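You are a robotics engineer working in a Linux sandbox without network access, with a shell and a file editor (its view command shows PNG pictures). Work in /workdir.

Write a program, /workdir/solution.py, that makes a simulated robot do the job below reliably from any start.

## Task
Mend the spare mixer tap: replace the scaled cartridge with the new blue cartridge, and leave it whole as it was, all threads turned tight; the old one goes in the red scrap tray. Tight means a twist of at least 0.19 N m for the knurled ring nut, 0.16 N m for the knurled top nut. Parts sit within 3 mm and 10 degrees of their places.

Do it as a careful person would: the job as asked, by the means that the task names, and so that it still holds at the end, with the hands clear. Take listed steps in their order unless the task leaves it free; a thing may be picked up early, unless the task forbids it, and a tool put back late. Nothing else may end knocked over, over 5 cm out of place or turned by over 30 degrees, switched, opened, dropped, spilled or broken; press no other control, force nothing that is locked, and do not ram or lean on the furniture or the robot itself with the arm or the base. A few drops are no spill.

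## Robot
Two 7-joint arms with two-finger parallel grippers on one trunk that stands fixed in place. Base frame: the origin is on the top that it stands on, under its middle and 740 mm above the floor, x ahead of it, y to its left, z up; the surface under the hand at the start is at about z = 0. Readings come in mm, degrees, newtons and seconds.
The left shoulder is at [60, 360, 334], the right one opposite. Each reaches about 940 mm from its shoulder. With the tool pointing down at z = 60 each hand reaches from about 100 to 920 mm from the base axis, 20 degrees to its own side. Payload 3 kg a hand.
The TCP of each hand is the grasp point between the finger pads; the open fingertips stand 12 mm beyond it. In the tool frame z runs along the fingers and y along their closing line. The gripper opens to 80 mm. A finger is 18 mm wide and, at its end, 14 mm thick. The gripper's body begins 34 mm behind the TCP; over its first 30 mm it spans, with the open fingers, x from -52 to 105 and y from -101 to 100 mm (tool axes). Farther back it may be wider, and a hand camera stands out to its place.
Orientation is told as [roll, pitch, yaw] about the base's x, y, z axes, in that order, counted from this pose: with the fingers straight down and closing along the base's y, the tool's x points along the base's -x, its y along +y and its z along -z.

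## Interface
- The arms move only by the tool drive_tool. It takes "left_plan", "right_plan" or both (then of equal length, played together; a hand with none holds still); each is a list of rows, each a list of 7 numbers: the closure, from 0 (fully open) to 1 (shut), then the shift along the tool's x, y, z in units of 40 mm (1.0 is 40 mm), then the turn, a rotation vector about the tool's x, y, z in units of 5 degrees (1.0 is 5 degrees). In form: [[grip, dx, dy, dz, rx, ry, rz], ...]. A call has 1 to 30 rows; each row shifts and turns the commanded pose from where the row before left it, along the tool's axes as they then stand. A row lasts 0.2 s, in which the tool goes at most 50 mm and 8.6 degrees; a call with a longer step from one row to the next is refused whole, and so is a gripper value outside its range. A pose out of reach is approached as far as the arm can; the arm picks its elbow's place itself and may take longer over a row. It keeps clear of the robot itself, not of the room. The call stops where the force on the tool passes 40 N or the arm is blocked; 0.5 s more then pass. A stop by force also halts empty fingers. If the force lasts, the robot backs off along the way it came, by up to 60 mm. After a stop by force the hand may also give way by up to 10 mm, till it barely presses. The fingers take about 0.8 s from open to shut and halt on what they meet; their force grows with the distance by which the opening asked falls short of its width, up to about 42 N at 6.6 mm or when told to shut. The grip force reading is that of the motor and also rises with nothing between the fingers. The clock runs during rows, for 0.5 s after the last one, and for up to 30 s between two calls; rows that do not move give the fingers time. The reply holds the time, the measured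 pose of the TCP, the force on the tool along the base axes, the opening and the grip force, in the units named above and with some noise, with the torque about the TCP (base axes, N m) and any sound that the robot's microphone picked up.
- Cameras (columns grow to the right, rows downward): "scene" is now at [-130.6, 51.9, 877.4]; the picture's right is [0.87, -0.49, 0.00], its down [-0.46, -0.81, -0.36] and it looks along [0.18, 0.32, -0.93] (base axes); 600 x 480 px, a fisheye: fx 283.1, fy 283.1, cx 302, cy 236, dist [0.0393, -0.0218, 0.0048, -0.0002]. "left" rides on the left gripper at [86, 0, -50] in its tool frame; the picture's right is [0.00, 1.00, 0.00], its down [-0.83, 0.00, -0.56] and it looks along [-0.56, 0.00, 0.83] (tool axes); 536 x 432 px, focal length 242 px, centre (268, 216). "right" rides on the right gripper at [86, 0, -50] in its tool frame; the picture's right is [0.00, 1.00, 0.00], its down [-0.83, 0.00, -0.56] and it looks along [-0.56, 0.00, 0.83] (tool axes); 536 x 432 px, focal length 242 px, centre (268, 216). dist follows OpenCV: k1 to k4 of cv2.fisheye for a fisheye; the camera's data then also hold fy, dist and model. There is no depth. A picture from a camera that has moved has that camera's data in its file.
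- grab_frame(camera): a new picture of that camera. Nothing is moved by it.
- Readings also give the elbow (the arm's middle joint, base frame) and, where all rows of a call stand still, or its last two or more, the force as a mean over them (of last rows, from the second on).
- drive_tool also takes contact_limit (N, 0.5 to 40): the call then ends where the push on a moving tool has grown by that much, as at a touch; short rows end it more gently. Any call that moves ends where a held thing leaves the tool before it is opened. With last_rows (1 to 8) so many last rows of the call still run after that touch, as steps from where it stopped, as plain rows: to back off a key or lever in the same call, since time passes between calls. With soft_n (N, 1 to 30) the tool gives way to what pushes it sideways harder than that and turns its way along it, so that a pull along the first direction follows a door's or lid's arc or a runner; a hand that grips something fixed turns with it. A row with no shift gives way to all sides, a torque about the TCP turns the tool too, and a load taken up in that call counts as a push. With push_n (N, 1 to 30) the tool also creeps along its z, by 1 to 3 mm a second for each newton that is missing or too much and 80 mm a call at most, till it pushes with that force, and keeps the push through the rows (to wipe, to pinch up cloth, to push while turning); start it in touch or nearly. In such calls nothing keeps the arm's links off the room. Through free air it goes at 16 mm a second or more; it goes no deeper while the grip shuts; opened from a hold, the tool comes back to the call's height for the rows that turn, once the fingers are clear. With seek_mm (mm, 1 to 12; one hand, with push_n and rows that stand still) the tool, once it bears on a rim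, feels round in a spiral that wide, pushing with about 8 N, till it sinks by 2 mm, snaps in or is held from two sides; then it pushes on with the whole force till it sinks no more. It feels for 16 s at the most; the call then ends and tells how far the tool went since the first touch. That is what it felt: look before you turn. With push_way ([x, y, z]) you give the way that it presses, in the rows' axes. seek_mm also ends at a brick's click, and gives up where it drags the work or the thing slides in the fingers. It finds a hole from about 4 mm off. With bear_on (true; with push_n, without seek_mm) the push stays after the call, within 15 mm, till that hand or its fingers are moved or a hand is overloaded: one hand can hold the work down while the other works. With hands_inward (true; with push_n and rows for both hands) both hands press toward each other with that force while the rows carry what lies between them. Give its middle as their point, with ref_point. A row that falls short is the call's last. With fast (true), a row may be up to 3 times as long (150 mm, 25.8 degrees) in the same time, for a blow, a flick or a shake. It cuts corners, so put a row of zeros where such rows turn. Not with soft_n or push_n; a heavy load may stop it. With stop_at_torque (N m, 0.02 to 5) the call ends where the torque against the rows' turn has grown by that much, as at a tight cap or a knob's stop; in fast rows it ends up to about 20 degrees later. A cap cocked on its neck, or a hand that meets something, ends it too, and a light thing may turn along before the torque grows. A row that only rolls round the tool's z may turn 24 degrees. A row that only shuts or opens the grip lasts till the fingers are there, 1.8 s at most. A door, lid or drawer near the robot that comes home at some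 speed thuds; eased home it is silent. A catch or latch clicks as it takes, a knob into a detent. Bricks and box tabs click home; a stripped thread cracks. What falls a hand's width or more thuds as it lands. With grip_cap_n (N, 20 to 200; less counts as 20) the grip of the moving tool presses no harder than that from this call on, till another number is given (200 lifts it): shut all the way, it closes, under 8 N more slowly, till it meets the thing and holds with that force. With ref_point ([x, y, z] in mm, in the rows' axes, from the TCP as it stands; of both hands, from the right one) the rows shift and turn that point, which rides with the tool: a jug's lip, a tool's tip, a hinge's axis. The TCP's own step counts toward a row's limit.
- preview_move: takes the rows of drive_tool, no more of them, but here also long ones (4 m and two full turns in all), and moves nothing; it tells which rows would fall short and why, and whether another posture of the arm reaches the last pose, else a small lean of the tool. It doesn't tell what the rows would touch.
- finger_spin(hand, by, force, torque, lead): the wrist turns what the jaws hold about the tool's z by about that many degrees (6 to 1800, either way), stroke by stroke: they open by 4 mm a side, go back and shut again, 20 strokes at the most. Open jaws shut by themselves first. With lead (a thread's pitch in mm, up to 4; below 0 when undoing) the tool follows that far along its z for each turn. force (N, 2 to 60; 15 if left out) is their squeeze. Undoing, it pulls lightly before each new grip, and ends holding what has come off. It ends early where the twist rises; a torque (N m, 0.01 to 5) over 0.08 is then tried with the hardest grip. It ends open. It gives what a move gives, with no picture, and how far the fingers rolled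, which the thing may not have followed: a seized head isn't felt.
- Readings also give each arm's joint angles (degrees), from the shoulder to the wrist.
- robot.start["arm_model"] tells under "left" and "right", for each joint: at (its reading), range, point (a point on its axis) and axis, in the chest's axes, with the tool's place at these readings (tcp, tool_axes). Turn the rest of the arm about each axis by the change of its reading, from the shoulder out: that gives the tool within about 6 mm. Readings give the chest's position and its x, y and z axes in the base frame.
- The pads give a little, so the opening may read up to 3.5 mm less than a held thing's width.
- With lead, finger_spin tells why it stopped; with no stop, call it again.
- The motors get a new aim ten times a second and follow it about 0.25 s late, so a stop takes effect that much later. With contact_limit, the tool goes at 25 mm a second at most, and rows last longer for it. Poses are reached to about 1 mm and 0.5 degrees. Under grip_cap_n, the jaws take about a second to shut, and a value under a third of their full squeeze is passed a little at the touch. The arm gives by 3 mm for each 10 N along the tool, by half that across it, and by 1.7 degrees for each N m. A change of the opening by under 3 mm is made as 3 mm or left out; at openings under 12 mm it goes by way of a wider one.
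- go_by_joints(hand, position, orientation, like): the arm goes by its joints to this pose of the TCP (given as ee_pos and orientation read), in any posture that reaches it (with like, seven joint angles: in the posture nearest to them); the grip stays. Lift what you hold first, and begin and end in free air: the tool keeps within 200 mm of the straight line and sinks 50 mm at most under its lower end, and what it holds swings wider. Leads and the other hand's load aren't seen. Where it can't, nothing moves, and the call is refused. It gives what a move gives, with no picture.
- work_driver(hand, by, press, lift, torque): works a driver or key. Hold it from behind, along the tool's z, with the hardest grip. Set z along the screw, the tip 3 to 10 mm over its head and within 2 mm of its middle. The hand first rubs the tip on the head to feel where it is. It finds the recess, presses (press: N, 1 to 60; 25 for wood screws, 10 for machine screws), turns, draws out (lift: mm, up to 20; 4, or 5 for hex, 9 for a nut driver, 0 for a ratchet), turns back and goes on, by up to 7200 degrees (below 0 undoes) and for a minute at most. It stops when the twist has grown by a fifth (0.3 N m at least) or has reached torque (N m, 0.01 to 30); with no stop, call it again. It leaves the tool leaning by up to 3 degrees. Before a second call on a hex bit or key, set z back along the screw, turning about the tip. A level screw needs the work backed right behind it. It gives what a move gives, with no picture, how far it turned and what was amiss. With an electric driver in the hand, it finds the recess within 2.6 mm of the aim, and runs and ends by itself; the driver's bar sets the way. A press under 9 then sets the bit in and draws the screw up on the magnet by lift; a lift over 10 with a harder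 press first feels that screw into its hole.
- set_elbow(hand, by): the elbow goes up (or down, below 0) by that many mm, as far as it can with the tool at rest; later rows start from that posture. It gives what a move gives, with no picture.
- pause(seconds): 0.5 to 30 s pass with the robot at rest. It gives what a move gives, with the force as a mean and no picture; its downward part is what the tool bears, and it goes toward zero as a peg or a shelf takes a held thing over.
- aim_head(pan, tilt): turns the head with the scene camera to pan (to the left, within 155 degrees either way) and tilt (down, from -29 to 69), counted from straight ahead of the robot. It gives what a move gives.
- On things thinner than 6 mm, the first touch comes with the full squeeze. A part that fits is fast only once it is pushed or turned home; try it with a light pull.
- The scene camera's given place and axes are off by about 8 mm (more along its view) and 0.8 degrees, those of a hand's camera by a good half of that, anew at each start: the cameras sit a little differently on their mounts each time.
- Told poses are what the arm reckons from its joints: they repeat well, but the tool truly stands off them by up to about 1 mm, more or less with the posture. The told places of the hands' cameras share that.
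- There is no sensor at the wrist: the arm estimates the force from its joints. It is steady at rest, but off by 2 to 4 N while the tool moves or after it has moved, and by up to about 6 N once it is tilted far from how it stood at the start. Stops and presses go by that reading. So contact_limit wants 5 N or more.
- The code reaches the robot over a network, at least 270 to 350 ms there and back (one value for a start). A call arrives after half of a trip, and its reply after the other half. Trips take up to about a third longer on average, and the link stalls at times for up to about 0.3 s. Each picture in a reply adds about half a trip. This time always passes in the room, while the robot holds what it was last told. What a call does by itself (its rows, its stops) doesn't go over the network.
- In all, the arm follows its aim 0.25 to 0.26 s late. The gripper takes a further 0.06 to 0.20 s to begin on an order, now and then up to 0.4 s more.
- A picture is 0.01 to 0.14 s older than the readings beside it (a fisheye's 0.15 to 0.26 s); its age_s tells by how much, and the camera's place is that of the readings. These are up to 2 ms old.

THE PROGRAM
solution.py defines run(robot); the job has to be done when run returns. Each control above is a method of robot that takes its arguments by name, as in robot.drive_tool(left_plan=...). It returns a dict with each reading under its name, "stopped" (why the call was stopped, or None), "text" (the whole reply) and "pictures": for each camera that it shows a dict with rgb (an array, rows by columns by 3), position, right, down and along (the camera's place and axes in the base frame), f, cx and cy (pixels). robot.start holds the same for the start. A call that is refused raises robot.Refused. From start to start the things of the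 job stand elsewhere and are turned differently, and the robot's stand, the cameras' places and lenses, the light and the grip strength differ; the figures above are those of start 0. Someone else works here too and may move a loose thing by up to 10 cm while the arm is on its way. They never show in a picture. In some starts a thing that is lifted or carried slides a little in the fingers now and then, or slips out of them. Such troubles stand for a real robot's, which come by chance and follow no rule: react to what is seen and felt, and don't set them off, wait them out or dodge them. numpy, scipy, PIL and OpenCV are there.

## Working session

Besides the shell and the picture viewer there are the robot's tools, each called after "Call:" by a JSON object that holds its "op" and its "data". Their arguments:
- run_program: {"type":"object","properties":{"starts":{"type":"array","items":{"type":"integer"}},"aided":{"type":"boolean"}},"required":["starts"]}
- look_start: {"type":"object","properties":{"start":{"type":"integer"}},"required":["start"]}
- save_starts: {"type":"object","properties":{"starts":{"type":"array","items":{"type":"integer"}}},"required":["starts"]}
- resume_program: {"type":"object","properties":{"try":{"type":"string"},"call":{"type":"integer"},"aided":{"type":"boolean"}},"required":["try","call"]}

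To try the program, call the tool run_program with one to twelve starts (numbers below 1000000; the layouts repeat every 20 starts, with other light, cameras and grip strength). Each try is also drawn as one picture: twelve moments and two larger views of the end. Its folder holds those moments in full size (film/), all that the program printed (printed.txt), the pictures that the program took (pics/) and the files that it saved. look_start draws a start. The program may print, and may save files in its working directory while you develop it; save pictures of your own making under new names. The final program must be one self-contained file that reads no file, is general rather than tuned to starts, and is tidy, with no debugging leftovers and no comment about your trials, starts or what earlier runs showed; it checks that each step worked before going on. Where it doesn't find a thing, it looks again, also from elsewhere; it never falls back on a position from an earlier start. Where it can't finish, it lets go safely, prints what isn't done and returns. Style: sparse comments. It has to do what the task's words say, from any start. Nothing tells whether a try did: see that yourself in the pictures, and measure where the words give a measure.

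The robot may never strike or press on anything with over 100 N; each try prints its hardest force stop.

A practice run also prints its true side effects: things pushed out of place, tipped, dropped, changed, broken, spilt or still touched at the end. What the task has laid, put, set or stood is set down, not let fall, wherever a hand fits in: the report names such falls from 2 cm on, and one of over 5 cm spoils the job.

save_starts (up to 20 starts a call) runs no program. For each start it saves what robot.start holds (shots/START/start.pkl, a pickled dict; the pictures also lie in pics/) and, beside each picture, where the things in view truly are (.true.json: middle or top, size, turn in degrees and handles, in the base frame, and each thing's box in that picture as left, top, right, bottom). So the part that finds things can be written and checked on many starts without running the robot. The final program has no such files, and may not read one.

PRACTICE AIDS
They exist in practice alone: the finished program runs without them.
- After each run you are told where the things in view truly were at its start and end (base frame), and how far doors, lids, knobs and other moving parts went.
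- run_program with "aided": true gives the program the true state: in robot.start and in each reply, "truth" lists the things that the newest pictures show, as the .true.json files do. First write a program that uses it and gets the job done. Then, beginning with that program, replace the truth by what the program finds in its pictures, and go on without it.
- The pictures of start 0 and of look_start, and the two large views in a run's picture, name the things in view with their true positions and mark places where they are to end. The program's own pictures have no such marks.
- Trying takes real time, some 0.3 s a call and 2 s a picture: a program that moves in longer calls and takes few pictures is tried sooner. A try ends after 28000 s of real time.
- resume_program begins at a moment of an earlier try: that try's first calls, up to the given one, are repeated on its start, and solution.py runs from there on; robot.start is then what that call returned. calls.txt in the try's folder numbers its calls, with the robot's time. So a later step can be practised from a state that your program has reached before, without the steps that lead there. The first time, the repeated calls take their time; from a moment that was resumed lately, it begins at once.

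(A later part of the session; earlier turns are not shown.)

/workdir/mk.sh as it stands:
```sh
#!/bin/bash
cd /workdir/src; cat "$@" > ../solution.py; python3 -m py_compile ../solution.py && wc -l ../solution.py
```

```bash
cd /workdir; ls; cat b.sh; wc -l src/*
```

```text
__pycache__
b.sh
ba.py
base.py
drops.py
e1.py
e2.py
e3.py
e4.py
ed.py
geo.npy
hm.py
jl.py
lg.py
mk.sh
mont.py
mounts.pkl
nts.py
off.py
old
pics
runs
shots
show.sh
sim.py
solution.py
src
start0
t1.py
t10.py
t11.py
t12.py
t13.py
t14.py
t15.py
t2.py
t3.py
t4.py
t5.py
t6.py
t7.py
t8.py
t9.py
tab.py
v
#!/bin/bash
cd /workdir; ./mk.sh $(cd src; ls p[0-9]*.py) "$@"
    8 src/dev0.py
   38 src/dev1.py
   39 src/dev2.py
  268 src/p1_arm.py
   97 src/p2_view.py
  269 src/p3_find.py
  119 src/p4_bench.py
   57 src/p5_parts.py
  839 src/p6_job.py
   38 src/x1.py
   25 src/x2.py
    9 src/x3.py
   10 src/x4.py
   51 src/x5.py
   42 src/x6.py
 1909 total
```

```bash
cd /workdir; cat src/p1_arm.py src/p2_view.py
```

```text
"""Mend the mixer tap: take it apart, swap the cartridge, and screw it together again."""
from itertools import islice

import cv2
import numpy as np
from scipy import ndimage
from scipy.signal import fftconvolve
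from scipy.spatial import cKDTree
from scipy.spatial.transform import Rotation

X, Y, Z = np.eye(3)
FLIP = np.diag([-1.0, 1.0, -1.0])


class Failed(Exception):
    """A step that could not be done."""


class Unreached(Failed):
    """The arm was stopped on its way."""


class Dropped(Failed):
    """The held part has left the fingers."""


def rot(vector):
    """Rotation matrix of a rotation vector in degrees."""
    return cv2.Rodrigues(np.radians(np.asarray(vector, float)))[0]


def rotvec(matrix):
    return Rotation.from_matrix(matrix).as_rotvec(degrees=True)


def tool(yaw, lean=0.0):
    """Tool axes: fingers down, leant about the closing line (camera up), then turned."""
    return rot(Z * yaw) @ rot(Y * lean) @ FLIP


def wrap(angle, period=360.0):
    return (angle + period / 2) % period - period / 2


def bearing(vector):
    return float(np.degrees(np.arctan2(vector[1], vector[0])))


def heading(angle):
    return np.array([np.cos(np.radians(angle)), np.sin(np.radians(angle)), 0.0])


def unit(vector):
    return vector / np.linalg.norm(vector, axis=-1, keepdims=True)


def at(point, z):
    return np.array([point[0], point[1], z], float)


def gap(a, b):
    return float(np.hypot(a[0] - b[0], a[1] - b[1]))


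class Arm:
    """One arm: its readings, its commanded pose, its kinematics and its plain moves."""

    def __init__(self, robot, side):
        self.robot, self.side = robot, side
        model = robot.start["arm_model"][side]
        self.chest = np.array(robot.start["chest position"], float)
        self.model = {key: np.array(model[key], float) for key in ("at", "range", "point", "axis", "tcp", "tool_axes")}
        self.shoulder = self.chest + self.model["point"][0]
        self.sense = np.sign(self.model["axis"][0][2])
        self.read(robot.start)
        self.sync()
        self.closure = 0.0
        self.mount = np.zeros(6)
        self.pair = [self]
        self.load = None

    def read(self, reply):
        def get(name):
            return np.array(reply[f"{self.side}_{name}"], float)
        self.reply = reply
        self.p = get("ee_pos")
        self.R = Rotation.from_euler("xyz", get("orientation"), degrees=True).as_matrix() @ FLIP
        self.force, self.torque, self.q = get("wrist_force"), get("torque"), get("joint angles")
        self.opening = float(get("opening"))
        return reply

    def sync(self):
        self.aim_p, self.aim_R = self.p.copy(), self.R.copy()

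    @property
    def yaw(self):
        return bearing(self.aim_R[:, 1]) - 90

    @property
    def lean(self):
        return float(np.degrees(np.arcsin(np.clip(self.aim_R[2, 0], -1, 1))))

    def chain(self, q):
        R, t, axes, points = np.eye(3), self.chest, [], []
        for axis, point, angle in zip(self.model["axis"], self.model["point"], q - self.model["at"]):
            axes.append(R @ axis)
            points.append(R @ point + t)
            step = rot(axis * angle)
            R, t = R @ step, t + R @ (point - step @ point)
        return R @ self.model["tcp"] + t, R @ self.model["tool_axes"].T, np.array(axes), np.array(points)

    def outline(self):
        """Points along the arm from its foot to its forearm."""
        joints = self.chain(self.q)[3]
        ends = [at(self.shoulder, 40), joints[1], joints[2], joints[3], joints[4]]
        return np.concatenate([np.linspace(a, b, 8) for a, b in zip(ends, ends[1:])])

    def forearm(self, p, R):
        """Points under the bulging end of the forearm, with the tool at one place or at each of many."""
        side = unit(np.cross(unit((p - self.shoulder) * [1, 1, 0]) - Z, R[:, 2]))
        ahead = np.cross(R[:, 2], side)
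        middle = p - R[:, 2] * 210 - ahead * 88
        points = [middle + side * y + ahead * x - Z * z for y in (-70, -20, 30, 80, 130) for x, z in ((-50, 35), (0, 58), (50, 35))]
        return np.stack(points + [middle + side * y + ahead * 130 - Z * 45 for y in (-50, 0, 80)], -2)

    def posture(self, p, yaw, lean=0.0, spare=20.0):
        """Joint angles with the elbow up for a pose, or None where it is out of reach."""
        azimuth, goal = bearing(p - self.shoulder), tool(yaw, lean)
        if gap(p - goal[:, 2] * 210, self.shoulder) > 810:
            return None
        q = np.array([azimuth * self.sense, 15, 0, 110, 0, 55, wrap(azimuth - yaw) * self.sense])
        free = [0, 1, 3, 4, 5, 6]
        for _ in range(30):
            tcp, R, axes, points = self.chain(q)
            error = np.r_[(p - tcp) / 300, cv2.Rodrigues(goal @ R.T)[0].ravel()]
            if np.abs(error).max() < 2e-3:
                low, high = self.model["range"].T
                q[6] = wrap(q[6] - (low[6] + high[6]) / 2) + (low[6] + high[6]) / 2
                room = np.minimum(q - low, high - q) - [6, 4, 0, 1.5, 6, 6, spare]
                return q if room.min() > 0 and q[3] > 35 else None
            J = np.c_[np.cross(axes, tcp - points) / 300, axes][free].T
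            q[free] += np.clip(np.degrees(np.linalg.solve(J.T @ J + 1e-4 * np.eye(6), J.T @ error)), -25, 25)
        return None

    def drive(self, rows, **options):
        """Play rows; false where the robot stopped on the way."""
        for first in range(0, len(rows), 30):
            batch = [[float(v) for v in row] for row in rows[first:first + 30]]
            self.read(self.robot.drive_tool(**{f"{self.side}_plan": batch}, **options))
            for row in batch:
                self.aim_p = self.aim_p + self.aim_R @ row[1:4] * 40
                self.aim_R = self.aim_R @ rot(np.array(row[4:]) * 5)
            if self.reply["stopped"] or "push_n" in options or np.linalg.norm(self.aim_p - self.p) > 8:
                self.sync()
            if self.load and self.opening < self.load.width / 2:
                self.load.pose, self.load.fallen, self.load = np.r_[at(self.p, 0), 0], True, None
                raise Dropped("a part slipped out of the fingers")
            if self.reply["stopped"]:
                return False
        return True

    def rows(self, poses, step=45.0):
        """Rows that lead from the commanded pose through the given ones."""
        p, R, rows = self.aim_p, self.aim_R, []
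        for goal_p, goal_R in poses:
            turn, shift = rotvec(R.T @ goal_R), goal_p - p
            only_roll = np.linalg.norm(shift) < 1e-3 and np.abs(turn[:2]).max() < 0.05
            if only_roll:
                turn[:2] = shift[:] = 0
            count = int(np.ceil(max(np.linalg.norm(shift) / step, np.linalg.norm(turn) / (23 if only_roll else 8.2)) - 1e-4))
            for i in range(count):
                rows.append([self.closure, *((R @ rot(turn * i / count)).T @ shift / count / 40), *(turn / count / 5)])
            p, R = goal_p, goal_R
        return rows

    def move(self, p, yaw=None, lean=None, step=45.0, **options):
        R = tool(self.yaw if yaw is None else yaw, self.lean if lean is None else lean)
        return self.drive(self.rows([(np.array(p, float), R)], step), **options)

    def settle(self, p, yaw=None, lean=None, first=()):
        """Go to a pose in free air, by the rows first where given, and work off what the arm lacks of it."""
        R = tool(self.yaw if yaw is None else yaw, self.lean if lean is None else lean)
        for _ in range(3):
            self.drive((first or self.rows([(p, R)])) + self.still(3))
            if np.linalg.norm(self.p - p) < 0.6 and np.linalg.norm(rotvec(self.R.T @ R)) < 0.6:
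                break
            self.sync()
            first = ()

    def roll(self, angle, advance=0.0, step=23.0):
        """Rows that turn the tool about its own axis and follow a thread."""
        count = int(abs(angle) / step) + 1
        return [[self.closure, 0, 0, advance / count / 40, 0, 0, angle / count / 5]] * count

    def feel(self, p, step=1.5, limit=6.0):
        """Go gently toward p; true where something was touched on the way."""
        return not self.move(p, step=step, contact_limit=limit)

    def push(self, rows, force, **options):
        """Play rows while pressing straight down."""
        return self.drive(rows, push_n=force, push_way=(self.aim_R.T @ -Z).tolist(), **options)

    def still(self, count=1):
        return [[self.closure, 0, 0, 0, 0, 0, 0]] * count

    def jaws(self, opening):
        """The row that opens or shuts the fingers."""
        self.closure = float(np.clip(1 - opening / 80, 0, 1))
        return self.still()

    def open(self, opening):
        self.load = None
        self.drive(self.jaws(opening))

    def can(self, poses):
        """Whether the robot expects to get through these poses, clear of itself."""
        p, R, rows = self.aim_p, self.aim_R, []
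        for goal_p, goal_R in poses[:-2][::len(poses) // 26 + 1] + poses[-2:]:
            rows.append([self.closure, *map(float, R.T @ (goal_p - p) / 40), *map(float, rotvec(R.T @ goal_R) / 5)])
            p, R = goal_p, goal_R
        return "fall short" not in self.robot.preview_move(**{f"{self.side}_plan": rows})["text"]

    def take_posture(self, q):
        p, R = self.chain(np.array(q, float))[:2]
        angles = Rotation.from_matrix(R @ FLIP).as_euler("xyz", degrees=True)
        self.read(self.robot.go_by_joints(hand=self.side, position=p.tolist(), orientation=angles.tolist(),
                                          like=[float(v) for v in q]))
        self.sync()

    def route(self, p, yaw, lean, turn_at=None):
        """Poses round the shoulder to a goal; the wrist turns at that share of the way, or else all along it."""
        q = self.posture(p, yaw, lean, spare=5)
        if q is None:
            raise Failed("a pose is out of reach")
        first, last = (np.array([bearing(end - self.shoulder), gap(end, self.shoulder), end[2]]) for end in (self.aim_p, p))
        sweep, tip = last[0] - first[0], lean - self.lean
        turn = (self.q[6] - q[6]) * self.sense
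        turn += wrap(yaw - self.yaw - sweep - turn)
        count = int(max(gap(self.aim_p, p), abs(np.radians(sweep)) * last[1]) / 40) + 1
        if turn_at is None:
            shares = [(way, way) for way in np.linspace(0, 1, max(count, int(np.hypot(turn + sweep, tip) / 8) + 1) + 1)]
        else:
            ways, split = np.linspace(0, 1, count + 1), round(turn_at * count)
            turns = np.linspace(0, 1, int(np.hypot(turn, tip) / (22 if abs(lean) + abs(tip) < 1 else 8)) + 2)
            shares = [(way, 0) for way in ways[:split]] + [(ways[split], t) for t in turns] + [(way, 1) for way in ways[split + 1:]]
        poses = []
        for way, turned in shares:
            azimuth, radius, z = first + (last - first) * way
            poses.append((at(self.shoulder + heading(azimuth) * radius, z),
                          tool(self.yaw + sweep * way + turn * turned, self.lean + tip * turned)))
        return poses

    def follow(self, poses):
        return self.drive(self.rows(poses, 49)) and np.linalg.norm(self.p - poses[-1][0]) < 4

    def retrace(self, poses):
        """Go back along the poses that the arm has just followed part of the way."""
        off = [np.linalg.norm(p - self.p) + np.linalg.norm(rotvec(self.R.T @ R)) for p, R in poses]
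        self.follow(poses[:max(int(np.argmin(off)), 1)][::-1])

    def swing(self, p, yaw, lean, height):
        """Go to a pose, all the way at this height at least."""
        poses = min(self.route(p, yaw, lean), self.route(p, yaw, lean, 0), key=len)
        return self.follow([(at(q, max(q[2], height)), R) for q, R in poses] + [(p, tool(yaw, lean))])

    def look(self):
        self.drive(self.still())
        return View(self.robot.grab_frame(camera=self.side)["pictures"][self.side], self)


class View:
    """A hand camera's picture, with the camera's place as told and the arm that holds its correction."""

    PLACE, AXES = np.array([86.2, 0.0, -50.9]), rot(Y * -34) @ rot(Z * 90)

    def __init__(self, picture, arm):
        self.arm, self.opening = arm, arm.opening
        self.rgb = np.asarray(picture["rgb"])
        axes = np.array([picture["right"], picture["down"], picture["along"]], float).T
        self.told = np.array(picture["position"], float), Rotation.from_matrix(axes).as_matrix()
        self.f, self.centre = picture["f"], np.array([picture["cx"], picture["cy"]]) - 0.5
        self.tool = self.told[1] @ self.AXES.T
        self.tcp = self.told[0] - self.tool @ self.PLACE
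        self.log = np.log(cv2.GaussianBlur(self.rgb.astype(np.float32), (0, 0), 0.7) + 10)
        self.size = np.array(self.rgb.shape[1::-1])
        self.cache = {}
        self.body = np.concatenate([a.outline() for a in arm.pair])

    @property
    def pose(self):
        place, axes = self.told
        return place + axes @ self.arm.mount[:3], axes @ rot(self.arm.mount[3:])

    def project(self, points):
        place, axes = self.pose
        local = (np.asarray(points, float) - place) @ axes
        return self.centre + self.f * local[..., :2] / np.maximum(local[..., 2:], 1e-3)

    def rays(self, pixels):
        flat = (np.asarray(pixels, float) - self.centre) / self.f
        return np.concatenate([flat, np.ones_like(flat[..., :1])], -1) @ self.pose[1].T

    def on_level(self, pixels, z):
        place, rays = self.pose[0], self.rays(pixels)
        return place + rays * ((z - place[2]) / np.minimum(rays[..., 2:], -1e-3))

    def sample(self, image, pixels, outside=0.0):
        pixels = np.asarray(pixels, np.float32)
        flat = np.clip(pixels.reshape(-1, 2), -9, 9999)
        count = len(flat)
        grid = np.resize(flat, (count // 1000 + 1, 1000, 2))
        values = cv2.remap(image.astype(np.float32, copy=False), grid, None, cv2.INTER_LINEAR, borderValue=(outside,) * 3)
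        return values.reshape(-1, *image.shape[2:])[:count].reshape(*pixels.shape[:-1], *image.shape[2:])

    @property
    def clear(self):
        """Pixels that the fingers do not hide."""
        if "clear" not in self.cache:
            mask = np.ones(self.rgb.shape[:2], np.uint8)
            for side in (-1, 1):
                corners = [[x, side * (self.opening / 2 + y), z] for x in (-12, 12)
                           for y, z in ((-3, 15), (16, 15), (-3, -14), (30, -22), (2, -45), (44, -45))]
                outline = cv2.convexHull(self.project(self.tcp + corners @ self.tool.T).astype(np.int32))
                cv2.fillConvexPoly(mask, outline, 0)
            self.cache["clear"] = mask > 0
        return self.cache["clear"]

    @property
    def ground(self):
        """Where each pixel's ray meets the level of the bench."""
        return self.on_level(np.indices(self.size).T, 0.0)

    @property
    def smooth(self):
        if "smooth" not in self.cache:
            soft = cv2.GaussianBlur(self.log, (0, 0), 1.0)
            slope = np.hypot(cv2.Sobel(soft, cv2.CV_32F, 1, 0), cv2.Sobel(soft, cv2.CV_32F, 0, 1)).mean(2) / 8
            self.cache["smooth"] = slope < max(0.011, 3.2 * np.percentile(slope, 25))
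        return self.cache["smooth"]

    @property
    def tint(self):
        """Log colours with the bench's grey taken as neutral."""
        if "tint" not in self.cache:
            plain = self.log[self.smooth & self.clear]
            plain = plain[np.ptp(plain, axis=1) < max(0.35, np.percentile(np.ptp(plain, axis=1), 20))]
            self.cache["tint"] = self.log - np.median(plain, axis=0)
        return self.cache["tint"]

    @property
    def bare(self):
        """Pixels that show the bare bench: large, smooth and grey."""
        if "bare" not in self.cache:
            ground = self.ground
            mask = self.smooth & self.clear & (np.ptp(self.tint, axis=2) < 0.2) & (np.abs(self.tint.mean(2)) < 0.6)
            mask &= (ground[..., :2] > Bench.LOW - 50).all(2) & (ground[..., :2] < Bench.HIGH + 50).all(2)
            mask = mask.astype(np.uint8)
            depth = (self.body - self.pose[0]) @ self.pose[1][:, 2]
            for pixel, distance in zip(self.project(self.body), depth):
                if distance > 120 and np.abs(pixel).max() < 2000:
                    cv2.circle(mask, pixel.astype(int), int(75 * self.f / distance), 0, -1)
            mask = cv2.morphologyEx(mask, cv2.MORPH_OPEN, np.ones((3, 3), np.uint8))
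            _, labels, stats, _ = cv2.connectedComponentsWithStats(mask, connectivity=4)
            self.cache["bare"] = (stats[:, 4] > 7000)[labels] & (mask > 0)
        return self.cache["bare"]
```

```bash
cd /workdir; cat src/p3_find.py src/p4_bench.py
```

```text
def ramp(value, low, high):
    return np.clip((value - low) / (high - low), 0, 1)


def colour(view, kind):
    """How much each pixel looks like the board's wood, the tray's red or the cartridge's blue."""
    red, green, blue = np.moveaxis(view.tint, 2, 0)
    if kind == "wood":
        return ramp(red - blue, 0.12, 0.28) * ramp(green, -0.12, -0.3) * ramp(red - green, 0.52, 0.4) * ramp(green - blue, 0.0, 0.08)
    if kind == "red":
        return ramp(red - green, 0.3, 0.55) * ramp(np.abs(blue - green), 0.3, 0.15) * ramp(green, -0.3, -0.6)
    return ramp(blue - red, 0.35, 0.8) * ramp(blue - green, 0.2, 0.42) * ramp(green, -0.15, -0.4)


def disc(radius):
    reach = int(np.ceil(radius))
    kernel = (np.hypot(*np.mgrid[-reach:reach + 1, -reach:reach + 1]) <= radius).astype(np.float32)
    return kernel / kernel.sum()


def spot(views, kind, z, radius, margin, near=None, within=1e9):
    """The place at height z where the views agree best on a patch of this colour and size, and its score."""
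    cell = 4.0
    grid = np.moveaxis(np.mgrid[-90:620:cell, -480:760:cell], 0, -1)
    points = np.dstack([grid, np.full(grid.shape[:2], z)])
    total, seen = np.zeros((2, *grid.shape[:2]), np.float32)
    for view in views:
        pixels = view.project(points)
        weight = view.sample(view.clear, pixels)
        total += weight * view.sample(colour(view, kind), pixels)
        seen += weight
    mean = total / (seen + 0.5)
    inner, outer = radius / cell, (radius + margin) / cell
    middle, both = (cv2.filter2D(mean, -1, disc(r)) for r in (inner, outer))
    score = middle - np.maximum(both * outer ** 2 - middle * inner ** 2, 0) / (outer ** 2 - inner ** 2)
    if near is not None:
        score[np.linalg.norm(grid - near[:2], axis=2) > within] = -1
    best = np.unravel_index(score.argmax(), score.shape)
    return at(grid[best], 0), float(score[best])


def box(x0, x1, y0, y1, z0, z1):
    return np.array([[x, y, z] for x in (x0, x1) for y in (y0, y1) for z in (z0, z1)], float)


def drum(radius, z0, z1, top=None, count=32):
    ring = np.array([heading(a) for a in np.arange(count) * 360 / count])
    return np.concatenate([ring * radius + Z * z0, ring * (top or radius) + Z * z1])


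def placed(pieces, pose):
    """Pieces moved to a pose: x, y, z, yaw, and where given the tilts about x and y."""
    turn = rot(np.r_[pose[4:6], 0, 0, 0][:3] * [1, 1, 0]) @ rot(Z * pose[3])
    return [piece @ turn.T + pose[:3] for piece in pieces]


def trace(view, pieces, spacing=2.5):
    """Samples on the outlines of convex pieces, of which the later ones hide the earlier."""
    pixels = view.project(np.concatenate(pieces))
    firsts = np.cumsum([0] + [len(piece) for piece in pieces])
    ends, shares, owners, hulls = [], [], [], []
    for index, (first, last) in enumerate(zip(firsts, firsts[1:])):
        hull = first + cv2.convexHull(pixels[first:last].astype(np.float32), returnPoints=False).ravel()
        hull = np.r_[hull, hull[0]]
        way = np.r_[0, np.cumsum(np.linalg.norm(np.diff(pixels[hull], axis=0), axis=1) + 1e-6)]
        along = np.interp(np.linspace(0, way[-1], int(min(way[-1] / spacing, 300)) + 4)[1:] - 1e-3, way, np.arange(len(way)))
        side = along.astype(int)
        ends.append(np.c_[hull[side], hull[side + 1]])
        shares.append(along - side)
        owners.append(np.full(len(side), index))
        hulls.append(pixels[hull[:-1]].astype(np.float32))
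    ends, shares, owners = np.concatenate(ends), np.concatenate(shares)[:, None], np.concatenate(owners)
    step = pixels[ends[:, 1]] - pixels[ends[:, 0]]
    where = pixels[ends[:, 0]] + step * shares
    normals = step[:, ::-1] * [1, -1] / (np.linalg.norm(step, axis=1, keepdims=True) + 1e-9)
    keep = (where > 4).all(1) & (where < view.size - 5).all(1)
    for index, hull in enumerate(hulls):
        for k in np.flatnonzero(keep & (owners < index)):
            keep[k] = cv2.pointPolygonTest(hull, where[k].tolist(), True) < -1.5
    return ends[keep], shares[keep], where[keep], normals[keep]


def edges(view, where, normals, reach, kind):
    """How far along each normal the nearest strong edge lies, and how well it is seen."""
    offsets = np.arange(-reach - 3, reach + 3.1, 0.5)
    lines = where[:, None] + normals[:, None] * offsets[:, None]
    across = normals[:, None, ::-1] * [1, -1]
    profile = sum(view.sample(view.rgb, lines + across * k) for k in (-1, 0, 1)) / 3
    slope = ndimage.gaussian_filter1d(profile, 1.5, axis=1, order=1) * 2
    strength = np.linalg.norm(slope, axis=2)
    trust = ramp(strength, 2, 14) * (0.7 + 0.3 * ramp(strength, 10, 60))
    if kind == "pad":
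        trust = ramp(slope.mean(2), 2.5, 10) * ramp(np.roll(profile.mean(2), 5, 1), 140, 100)
        trust *= normals[:, :1] * np.sign(where[:, :1] - view.centre[0]) > -0.3
    else:
        trust *= view.sample(view.clear, lines) > 0.99
    if kind in ("wood", "red", "blue"):
        like = view.sample(colour(view, kind), lines)
        trust *= ramp(np.roll(like, 5, 1) - np.roll(like, -5, 1), 0.1, 0.6)
    peak = (strength >= np.roll(strength, 1, 1)) & (strength > np.roll(strength, -1, 1)) & (np.abs(offsets) <= reach)
    best = (trust * peak * np.exp(-0.6 * (offsets / reach) ** 2))[:, 1:-1].argmax(1) + 1
    row = np.arange(len(best))
    before, middle, after = (strength[row, best + k] for k in (-1, 0, 1))
    shift = 0.25 * (after - before) / np.maximum(2 * middle - before - after, 1e-6)
    return offsets[best] + np.clip(shift, -0.5, 0.5), (trust * peak)[row, best]


def fit(jobs, start, doubt, reaches=(8, 5, 3, 2)):
    """Adjust values, each within its doubt, till the jobs' shapes lie on edges; a job is (view, shape, kind).

    Gives the values and the share of the outlines that found an edge."""
    start, doubt = np.array(start, float), np.array(doubt, float)
    free, values, share = np.flatnonzero(doubt), start.copy(), 0.0
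    for reach in reaches:
        marks = []
        for view, shape, kind in jobs:
            ends, shares, where, normals = trace(view, shape(values, view))
            if len(where):
                offsets, trust = edges(view, where, normals, reach, kind)
                marks.append((view, shape, ends, shares, where + normals * offsets[:, None], normals, trust))
        if not marks:
            break
        trust = np.concatenate([mark[-1] for mark in marks])

        def misses(guess):
            parts = []
            for view, shape, ends, shares, targets, normals, _ in marks:
                corners = np.concatenate(shape(guess, view))
                points = corners[ends[:, 0]] * (1 - shares) + corners[ends[:, 1]] * shares
                parts.append(((view.project(points) - targets) * normals).sum(1))
            return np.concatenate(parts)

        miss = misses(values)
        J = np.array([misses(values + np.eye(len(values))[k] * doubt[k] * 0.01) - miss for k in free]).T / 0.01
        change, away = np.zeros(len(free)), ((values - start)[free] / doubt[free])
        for width in np.array([1.0, 0.6, 0.4, 0.3, 0.25, 0.25]) * reach:
            weight = 0.3 * trust / (1 + ((miss + J @ change) / width) ** 2) ** 2
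            change = -np.linalg.solve(J.T @ (J * weight[:, None]) + np.eye(len(free)), J.T @ (weight * miss) + away)
        values[free] += change * doubt[free]
        share = float(np.mean(trust * (np.abs(misses(values)) < 1.2)))
    return values, share


BOARD = [box(-54.6, 73.6, -49.7, 49.7, 0, 16.9)]
BAR = np.array([[x, side * y, z] for x, y in ((20, 11), (93, 8.7), (97.3, 4.7)) for side in (-1, 1) for z in (10,)], float)
TRAY = [np.concatenate([drum(9, 0, 25, count=12) + [x, y, 0] for x in (-48.5, 48.5) for y in (-38.5, 38.5)])]
MOUNT_DOUBT = [2.6, 2.6, 6.0, 0.35, 0.35, 0.35]


def pads(view):
    """The two faces of each finger pad that the camera sees."""
    faces = []
    for side in (-1, 1):
        inner = view.opening / 2 + 2
        faces += [box(-8.55, 8.55, side * inner, side * (inner + 6.15), -4.8, -4.8),
                  box(8.55, 8.55, side * inner, side * (inner + 7.35), -4.8, 10.5)]
    return [face @ view.tool.T + view.tcp for face in faces]


def locate(views, pieces, kind, starts, doubt, reaches=(8, 5, 3, 2)):
    """The best of the poses that the pieces settle in from these starts, and its share of edges."""
    jobs = [(view, lambda pose, _: placed(pieces, pose), kind) for view in views]
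    return max((fit(jobs, start, doubt, reaches) for start in starts), key=lambda result: result[1])


def calibrate(arm, views):
    """Correct a camera's mount by the dark finger pads, which stay in place from picture to picture."""
    def shape(mount, view):
        arm.mount = mount
        return pads(view)

    views = [view for view in views if view.arm is arm]
    view, grey = views[-1], np.mean([view.rgb.mean(2) for view in views], axis=0)
    faces = shape(np.zeros(6), view)
    ends, shares, where, normals = trace(view, faces, 4)
    outer = normals[:, 0] * np.sign(where[:, 0] - view.centre[0]) > -0.3
    corners = np.concatenate(faces)
    points = (corners[ends[:, 0]] * (1 - shares) + corners[ends[:, 1]] * shares)[outer]
    shifts = np.mgrid[-16:16.1:1.3, -16:16.1:1.3, -27:27.1:3].reshape(3, -1).T
    pixels = view.project(points - (shifts @ view.told[1].T)[:, None])
    inside, outside = (view.sample(grey, pixels + normals[outer] * k) for k in (-3, 3))
    score = (ramp(outside - inside, 5, 50) * ramp(inside, 140, 100)).mean(1)
    jobs = [(view, shape, "pad") for view in views[-3:]]
    fits = [fit(jobs, np.r_[shifts[k], 0, 0, 0], MOUNT_DOUBT, (6, 4, 2)) for k in np.argsort(-score)[:6]]
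    arm.mount = max(fits, key=lambda result: result[1])[0]


def refine(arms, views, tap):
    """Fit the pose of the tap's board and the cameras' mounts together."""
    def mounted(shape):
        def inner(values, view):
            view.arm.mount = values[4:].reshape(-1, 6)[arms.index(view.arm)]
            return shape(values, view)
        return inner

    jobs = [(view, mounted(lambda pose, _: placed(BOARD, pose[:4])), "wood") for view in views]
    for arm in arms:
        jobs += [(view, mounted(lambda _, view: pads(view)), "pad") for view in views if view.arm is arm][-4:]
    start = np.concatenate([tap] + [arm.mount for arm in arms])
    values, _ = fit(jobs, start, [8, 8, 0.3, 5] + MOUNT_DOUBT * len(arms), (6, 4, 2.5, 2))
    for arm, mount in zip(arms, values[4:].reshape(-1, 6)):
        arm.mount = mount
    return values[:4]


def find_tap(views, rough):
    """The pose of the tap's board, its x along the spout, or None."""
    starts = [np.r_[(rough - heading(yaw) * 9.5)[:2], 0, yaw] for yaw in range(0, 180, 20)]
    pose, share = locate(views, BOARD, "wood", starts, [15, 15, 0, 20], (16, 10, 6, 3))
    other = np.r_[pose[:3] + heading(pose[3]) * 19, pose[3] + 180]
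    bars = [locate(views, [BAR + Z * 117], None, [start], [1.5, 1.5, 1.5, 5], (5, 3, 2))[1] for start in (pose, other)]
    if share < 0.2 or max(bars) < 0.35:
        return None
    return (pose, other)[int(np.argmax(bars))]


def lug_angle(views, pose):
    """The bearing of the lug that stands out from the top of a cartridge's body."""
    angles = np.arange(0, 360, 2)
    ring = np.array([heading(angle) for angle in angles])
    total, seen = np.zeros((2, len(angles)))
    for view in views:
        blue = view.tint[..., 2] - view.tint[..., 0] - 0.3 * view.tint[..., 1]
        hull = cv2.convexHull(view.project(placed(CARTRIDGE, pose)[0]).astype(np.float32))
        lug, beyond = (view.project(pose[:3] + ring * radius + Z * 31) for radius in (19.6, 25))
        body = np.median(view.sample(blue, view.project(pose[:3] + ring * 15 + Z * 33)))
        outside = np.array([-cv2.pointPolygonTest(hull, pixel.tolist(), True) for pixel in lug])
        weight = ramp(outside, 0.6, 1.8) * (view.sample(view.clear, beyond) > 0.99)
        ground = view.sample(blue, beyond)
        total += weight * np.clip((view.sample(blue, lug) - ground) / np.maximum(body - ground, 0.4), 0, 1)
        seen += weight
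    bump = ndimage.gaussian_filter1d((total + 0.05) / (seen + 0.25), 3, mode="wrap")
    return float(angles[bump.argmax()])


def likeness(views, flats, centre, reach, yaws=(0,)):
    """A grid round a place, and for each yaw how well the views show these level outlines about each of its points."""
    span = int(np.abs(np.concatenate(flats)[:, :2]).max()) + 10
    grid = np.moveaxis(np.mgrid[-reach - span:reach + span + 1, -reach - span:reach + span + 1], 0, -1) + centre[:2]
    spokes = np.add.outer(np.arange(span, -span - 1, -1), 1j * np.arange(span, -span - 1, -1))
    total, seen = np.zeros((2, len(yaws), 2 * reach + 1, 2 * reach + 1))
    for flat in flats:
        z, slants, clears = flat[:, 2].mean(), 0.0, 0.0
        for view in views:
            pixels = view.project(np.dstack([grid, np.full(grid.shape[:2], z + centre[2])]))
            clear = cv2.erode(view.sample(view.clear, pixels), np.ones((5, 5))) > 0.99
            dx, dy = np.gradient(cv2.GaussianBlur(view.sample(view.log, pixels), (0, 0), 0.7), axis=(0, 1))
            slant = ((dx + 1j * dy) ** 2).mean(2)
            slants, clears = slants + clear * slant / (np.abs(slant) + 0.001), clears + clear
        hull = cv2.convexHull(flat[:, :2].round(1).astype(np.float32))[:, 0] @ [1, 1j]
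        for k, yaw in enumerate(yaws):
            corners = hull * np.exp(1j * np.radians(yaw))
            normals = np.exp(-1j * np.angle(-1j * (np.roll(corners, -1) - corners)))
            beyond = ((spokes[..., None] - corners) * normals).real
            line = np.exp(-beyond.max(2) ** 2)
            line *= (1 if z > 1 else 0.5) / line.sum()
            total[k] += fftconvolve(slants, line * normals[beyond.argmax(2)] ** 2, "valid").real
            seen[k] += fftconvolve(clears, line, "valid")
    return grid[span:-span, span:-span], total / (seen + 0.5)


def bar_angle(views, pose, angles):
    """The bearing of the lever's bar, and its share of edges."""
    starts = [np.r_[pose[:3], angle] for angle in angles]
    rough = locate(views, [BAR], None, starts, [0, 0, 0, 2], (5,))[0]
    pose, share = locate(views, [BAR], None, [rough], [0, 0, 1, 3], (5, 3, 2))
    return pose[3], share


def hand_points(opening):
    """Points on the underside of the fingers, the palm, the camera and the wrist, in tool axes."""
    fingers = [[x, side * (opening / 2 + y), z] for x in (-10, 0, 10) for side in (-1, 1)
               for y, z in ((0, 12), (7, 12), (14, 12), (20, -8), (29, -20))]
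    palm = [[x, y, z] for x, z in ((-32, -52), (-21, -34), (0, -34), (21, -34), (32, -52)) for y in np.linspace(-103, 103, 19)]
    cameras = [[x, y, z] for x, z in ((-53, -43), (-42, -43), (45, -70), (60, -65), (74, -56), (86, -48), (98, -50), (111, -66))
               for y in (-17, 0, 17)]
    wrist = [heading(a) * r - Z * z for a in range(0, 360, 20) for r, z in ((48, 100), (65, 170), (70, 250))]
    return np.array(fingers + palm + cameras + wrist, float)


def stereo(first, second):
    """Points on the edges that two pictures, taken side by side, both show."""
    (place, axes), (other, _) = first.pose, second.pose
    right = unit(other - place)
    down = unit(np.cross(axes[:, 2], right))
    rays = np.dstack([(np.indices(first.size).T - first.centre) / first.f, np.ones(first.size[::-1])])
    rays = rays @ [right, down, np.cross(right, down)]
    pictures, good = [], True
    for view in (first, second):
        pixels = view.project(view.pose[0] + rays * 100)
        picture = np.clip((view.sample(view.log, pixels) - np.median(view.log)) * 90 + 150, 0, 255)
        pictures.append(np.pad(picture.astype(np.uint8), ((0, 0), (64, 0), (0, 0))))
        good &= cv2.erode(view.sample(view.clear, pixels), np.ones((9, 9))) > 0.99
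    shift = cv2.StereoSGBM_create(0, 64, 5, 600, 2400, 1, 31, 15, 80, 1).compute(*pictures)[:, 64:] / 16
    slope = ndimage.gaussian_filter(pictures[0][:, 64:].astype(np.float32), (1.2, 1.2, 0), order=(0, 1, 0))
    good &= (shift > 5) & (np.abs(slope).max(2) > 2) & (np.arange(first.size[0]) - shift > 6)
    points = place + rays[good] * (first.f * np.linalg.norm(other - place) / shift[good, None])
    return points[(points[:, 2] > -15) & (cKDTree(first.body).query(points)[0] > 110)]


class Bench:
    """Heights of what stands on the bench: known things, what stereo pairs show, and all that hides the bare bench."""

    LOW, HIGH, CELL, LAYER = np.array([-100.0, -560.0]), np.array([750.0, 860.0]), 5.0, 10.0

    def __init__(self):
        self.shape = ((self.HIGH - self.LOW) / self.CELL).astype(int)
        self.xy = np.moveaxis(np.indices(self.shape), 0, -1) * self.CELL + self.LOW
        self.votes, self.solid = np.zeros((2, 30, *self.shape), np.float32)
        self.things, self.maps = {}, {}
        self.seen = self.tall = np.zeros(self.shape, np.float32)

    def cells(self, points):
        return tuple(np.moveaxis(np.clip(np.round((points[..., :2] - self.LOW) / self.CELL).astype(int), 0, self.shape - 1), -1, 0))

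    def widen(self, image, margin):
        return cv2.dilate(image, (disc(margin / self.CELL) > 0).astype(np.uint8))

    def measure(self, first, second):
        points = stereo(first, second)
        points = points[((points[:, :2] > self.LOW) & (points[:, :2] < self.HIGH)).all(1)]
        layers = np.clip(np.round(points[:, 2] / self.LAYER), 0, len(self.solid) - 1).astype(int)
        np.add.at(self.solid, (layers, *self.cells(points)), ((points - first.pose[0]) ** 2).sum(1) / first.f ** 2)

    def carve(self, view):
        bare = view.bare.astype(np.float32)
        weight = 0.4 if np.mean(view.rgb[view.bare].max(1, initial=0) > 240) > 0.1 else 1.0
        place, axes = view.pose
        K = np.array([[view.f, 0, view.centre[0]], [0, view.f, view.centre[1]], [0, 0, 1]])
        for layer, votes in enumerate(self.votes):
            corner = at(self.LOW, layer * self.LAYER) - place
            if corner[2] < -60:
                warp = K @ axes.T @ np.array([Y * self.CELL, X * self.CELL, corner]).T
                ahead = (self.xy - place[:2]) @ axes[:2, 2] + corner[2] * axes[2, 2] > 30
                seen = cv2.warpPerspective(bare, warp, tuple(self.shape[::-1]), flags=cv2.INTER_LINEAR | cv2.WARP_INVERSE_MAP)
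                votes += weight * ahead * (seen > 0.9)

    def footprint(self, piece):
        cells = (piece[:, 1::-1] - self.LOW[::-1]) / self.CELL
        mask = np.zeros(self.shape, np.uint8)
        return cv2.fillConvexPoly(mask, cv2.convexHull(np.round(cells * 16).astype(np.int32)), 1, shift=4)

    def conclude(self, feet):
        """Work out the heights of all that was seen, apart from the known things and the arms' feet."""
        for foot in feet:
            self.put(str(foot), [piece + at(foot, 0) for piece in FOOT])
            self.votes[2:, np.linalg.norm(self.xy - foot[:2], axis=2) < 190] = 1
        known = np.max([self.footprint(piece) for pieces in self.things.values() for piece in pieces], axis=0)
        carved = np.cumprod(self.votes < 1, axis=0).sum(0) * self.LAYER * (1 - self.widen(known, 25))
        solid = (ndimage.uniform_filter(self.solid, 3) > 5.5) & (self.solid > 10)
        tops = ((solid.T * np.arange(1, len(solid) + 1)).T.max(0) * self.LAYER * (1 - self.widen(known, 12))).astype(np.float32)
        near = self.widen(tops, 20)
        self.seen = np.maximum(np.where(near > 0, np.minimum(carved, near + 10), carved), tops * (tops > 50)).astype(np.float32)
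        self.tall = self.widen(tops * (self.xy[..., 0] > 150), 30)
        self.maps = {}

    def put(self, name, pieces):
        self.things[name] = pieces
        self.maps = {}

    def heights(self, margin, without=None):
        if (margin, without) not in self.maps:
            heights = self.seen
            for name, pieces in self.things.items():
                for piece in pieces if name != without else []:
                    heights = np.maximum(heights, self.footprint(piece) * np.float32(piece[:, 2].max()))
            self.maps[margin, without] = self.widen(heights, margin)
        return self.maps[margin, without]

    def under(self, points, margin, without=None):
        return self.heights(margin, without)[self.cells(points)]

    def headroom(self, points):
        """The least height of each set of points above the tall things round the bench."""
        return np.min(points[..., 2] - self.tall[self.cells(points)], axis=-1)

    def room(self, points, margin, without=None):
        """The least height of each set of points above what stands within margin of them."""
        under = self.under(points, margin, without)
        return np.min(points[..., 2] - np.where(under > 0, under, -12.0), axis=-1)


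FOOT = [drum(85, 0, 300), box(-160, 0, -100, 100, 0, 140)]
TRAY_SHELL = [box(-57.5, 57.5, -47.5, 47.5, 0, 4)] + [box(x, x, -47.5, 47.5, 0, 25) for x in (-55, 55)] + [
    box(-57.5, 57.5, y, y, 0, 25) for y in (-45, 45)]
TAP = BOARD + [box(-12, 32, -70, 70, 0, 20), box(20, 137, -13, 13, 0, 82), drum(29, 0, 96)]
```

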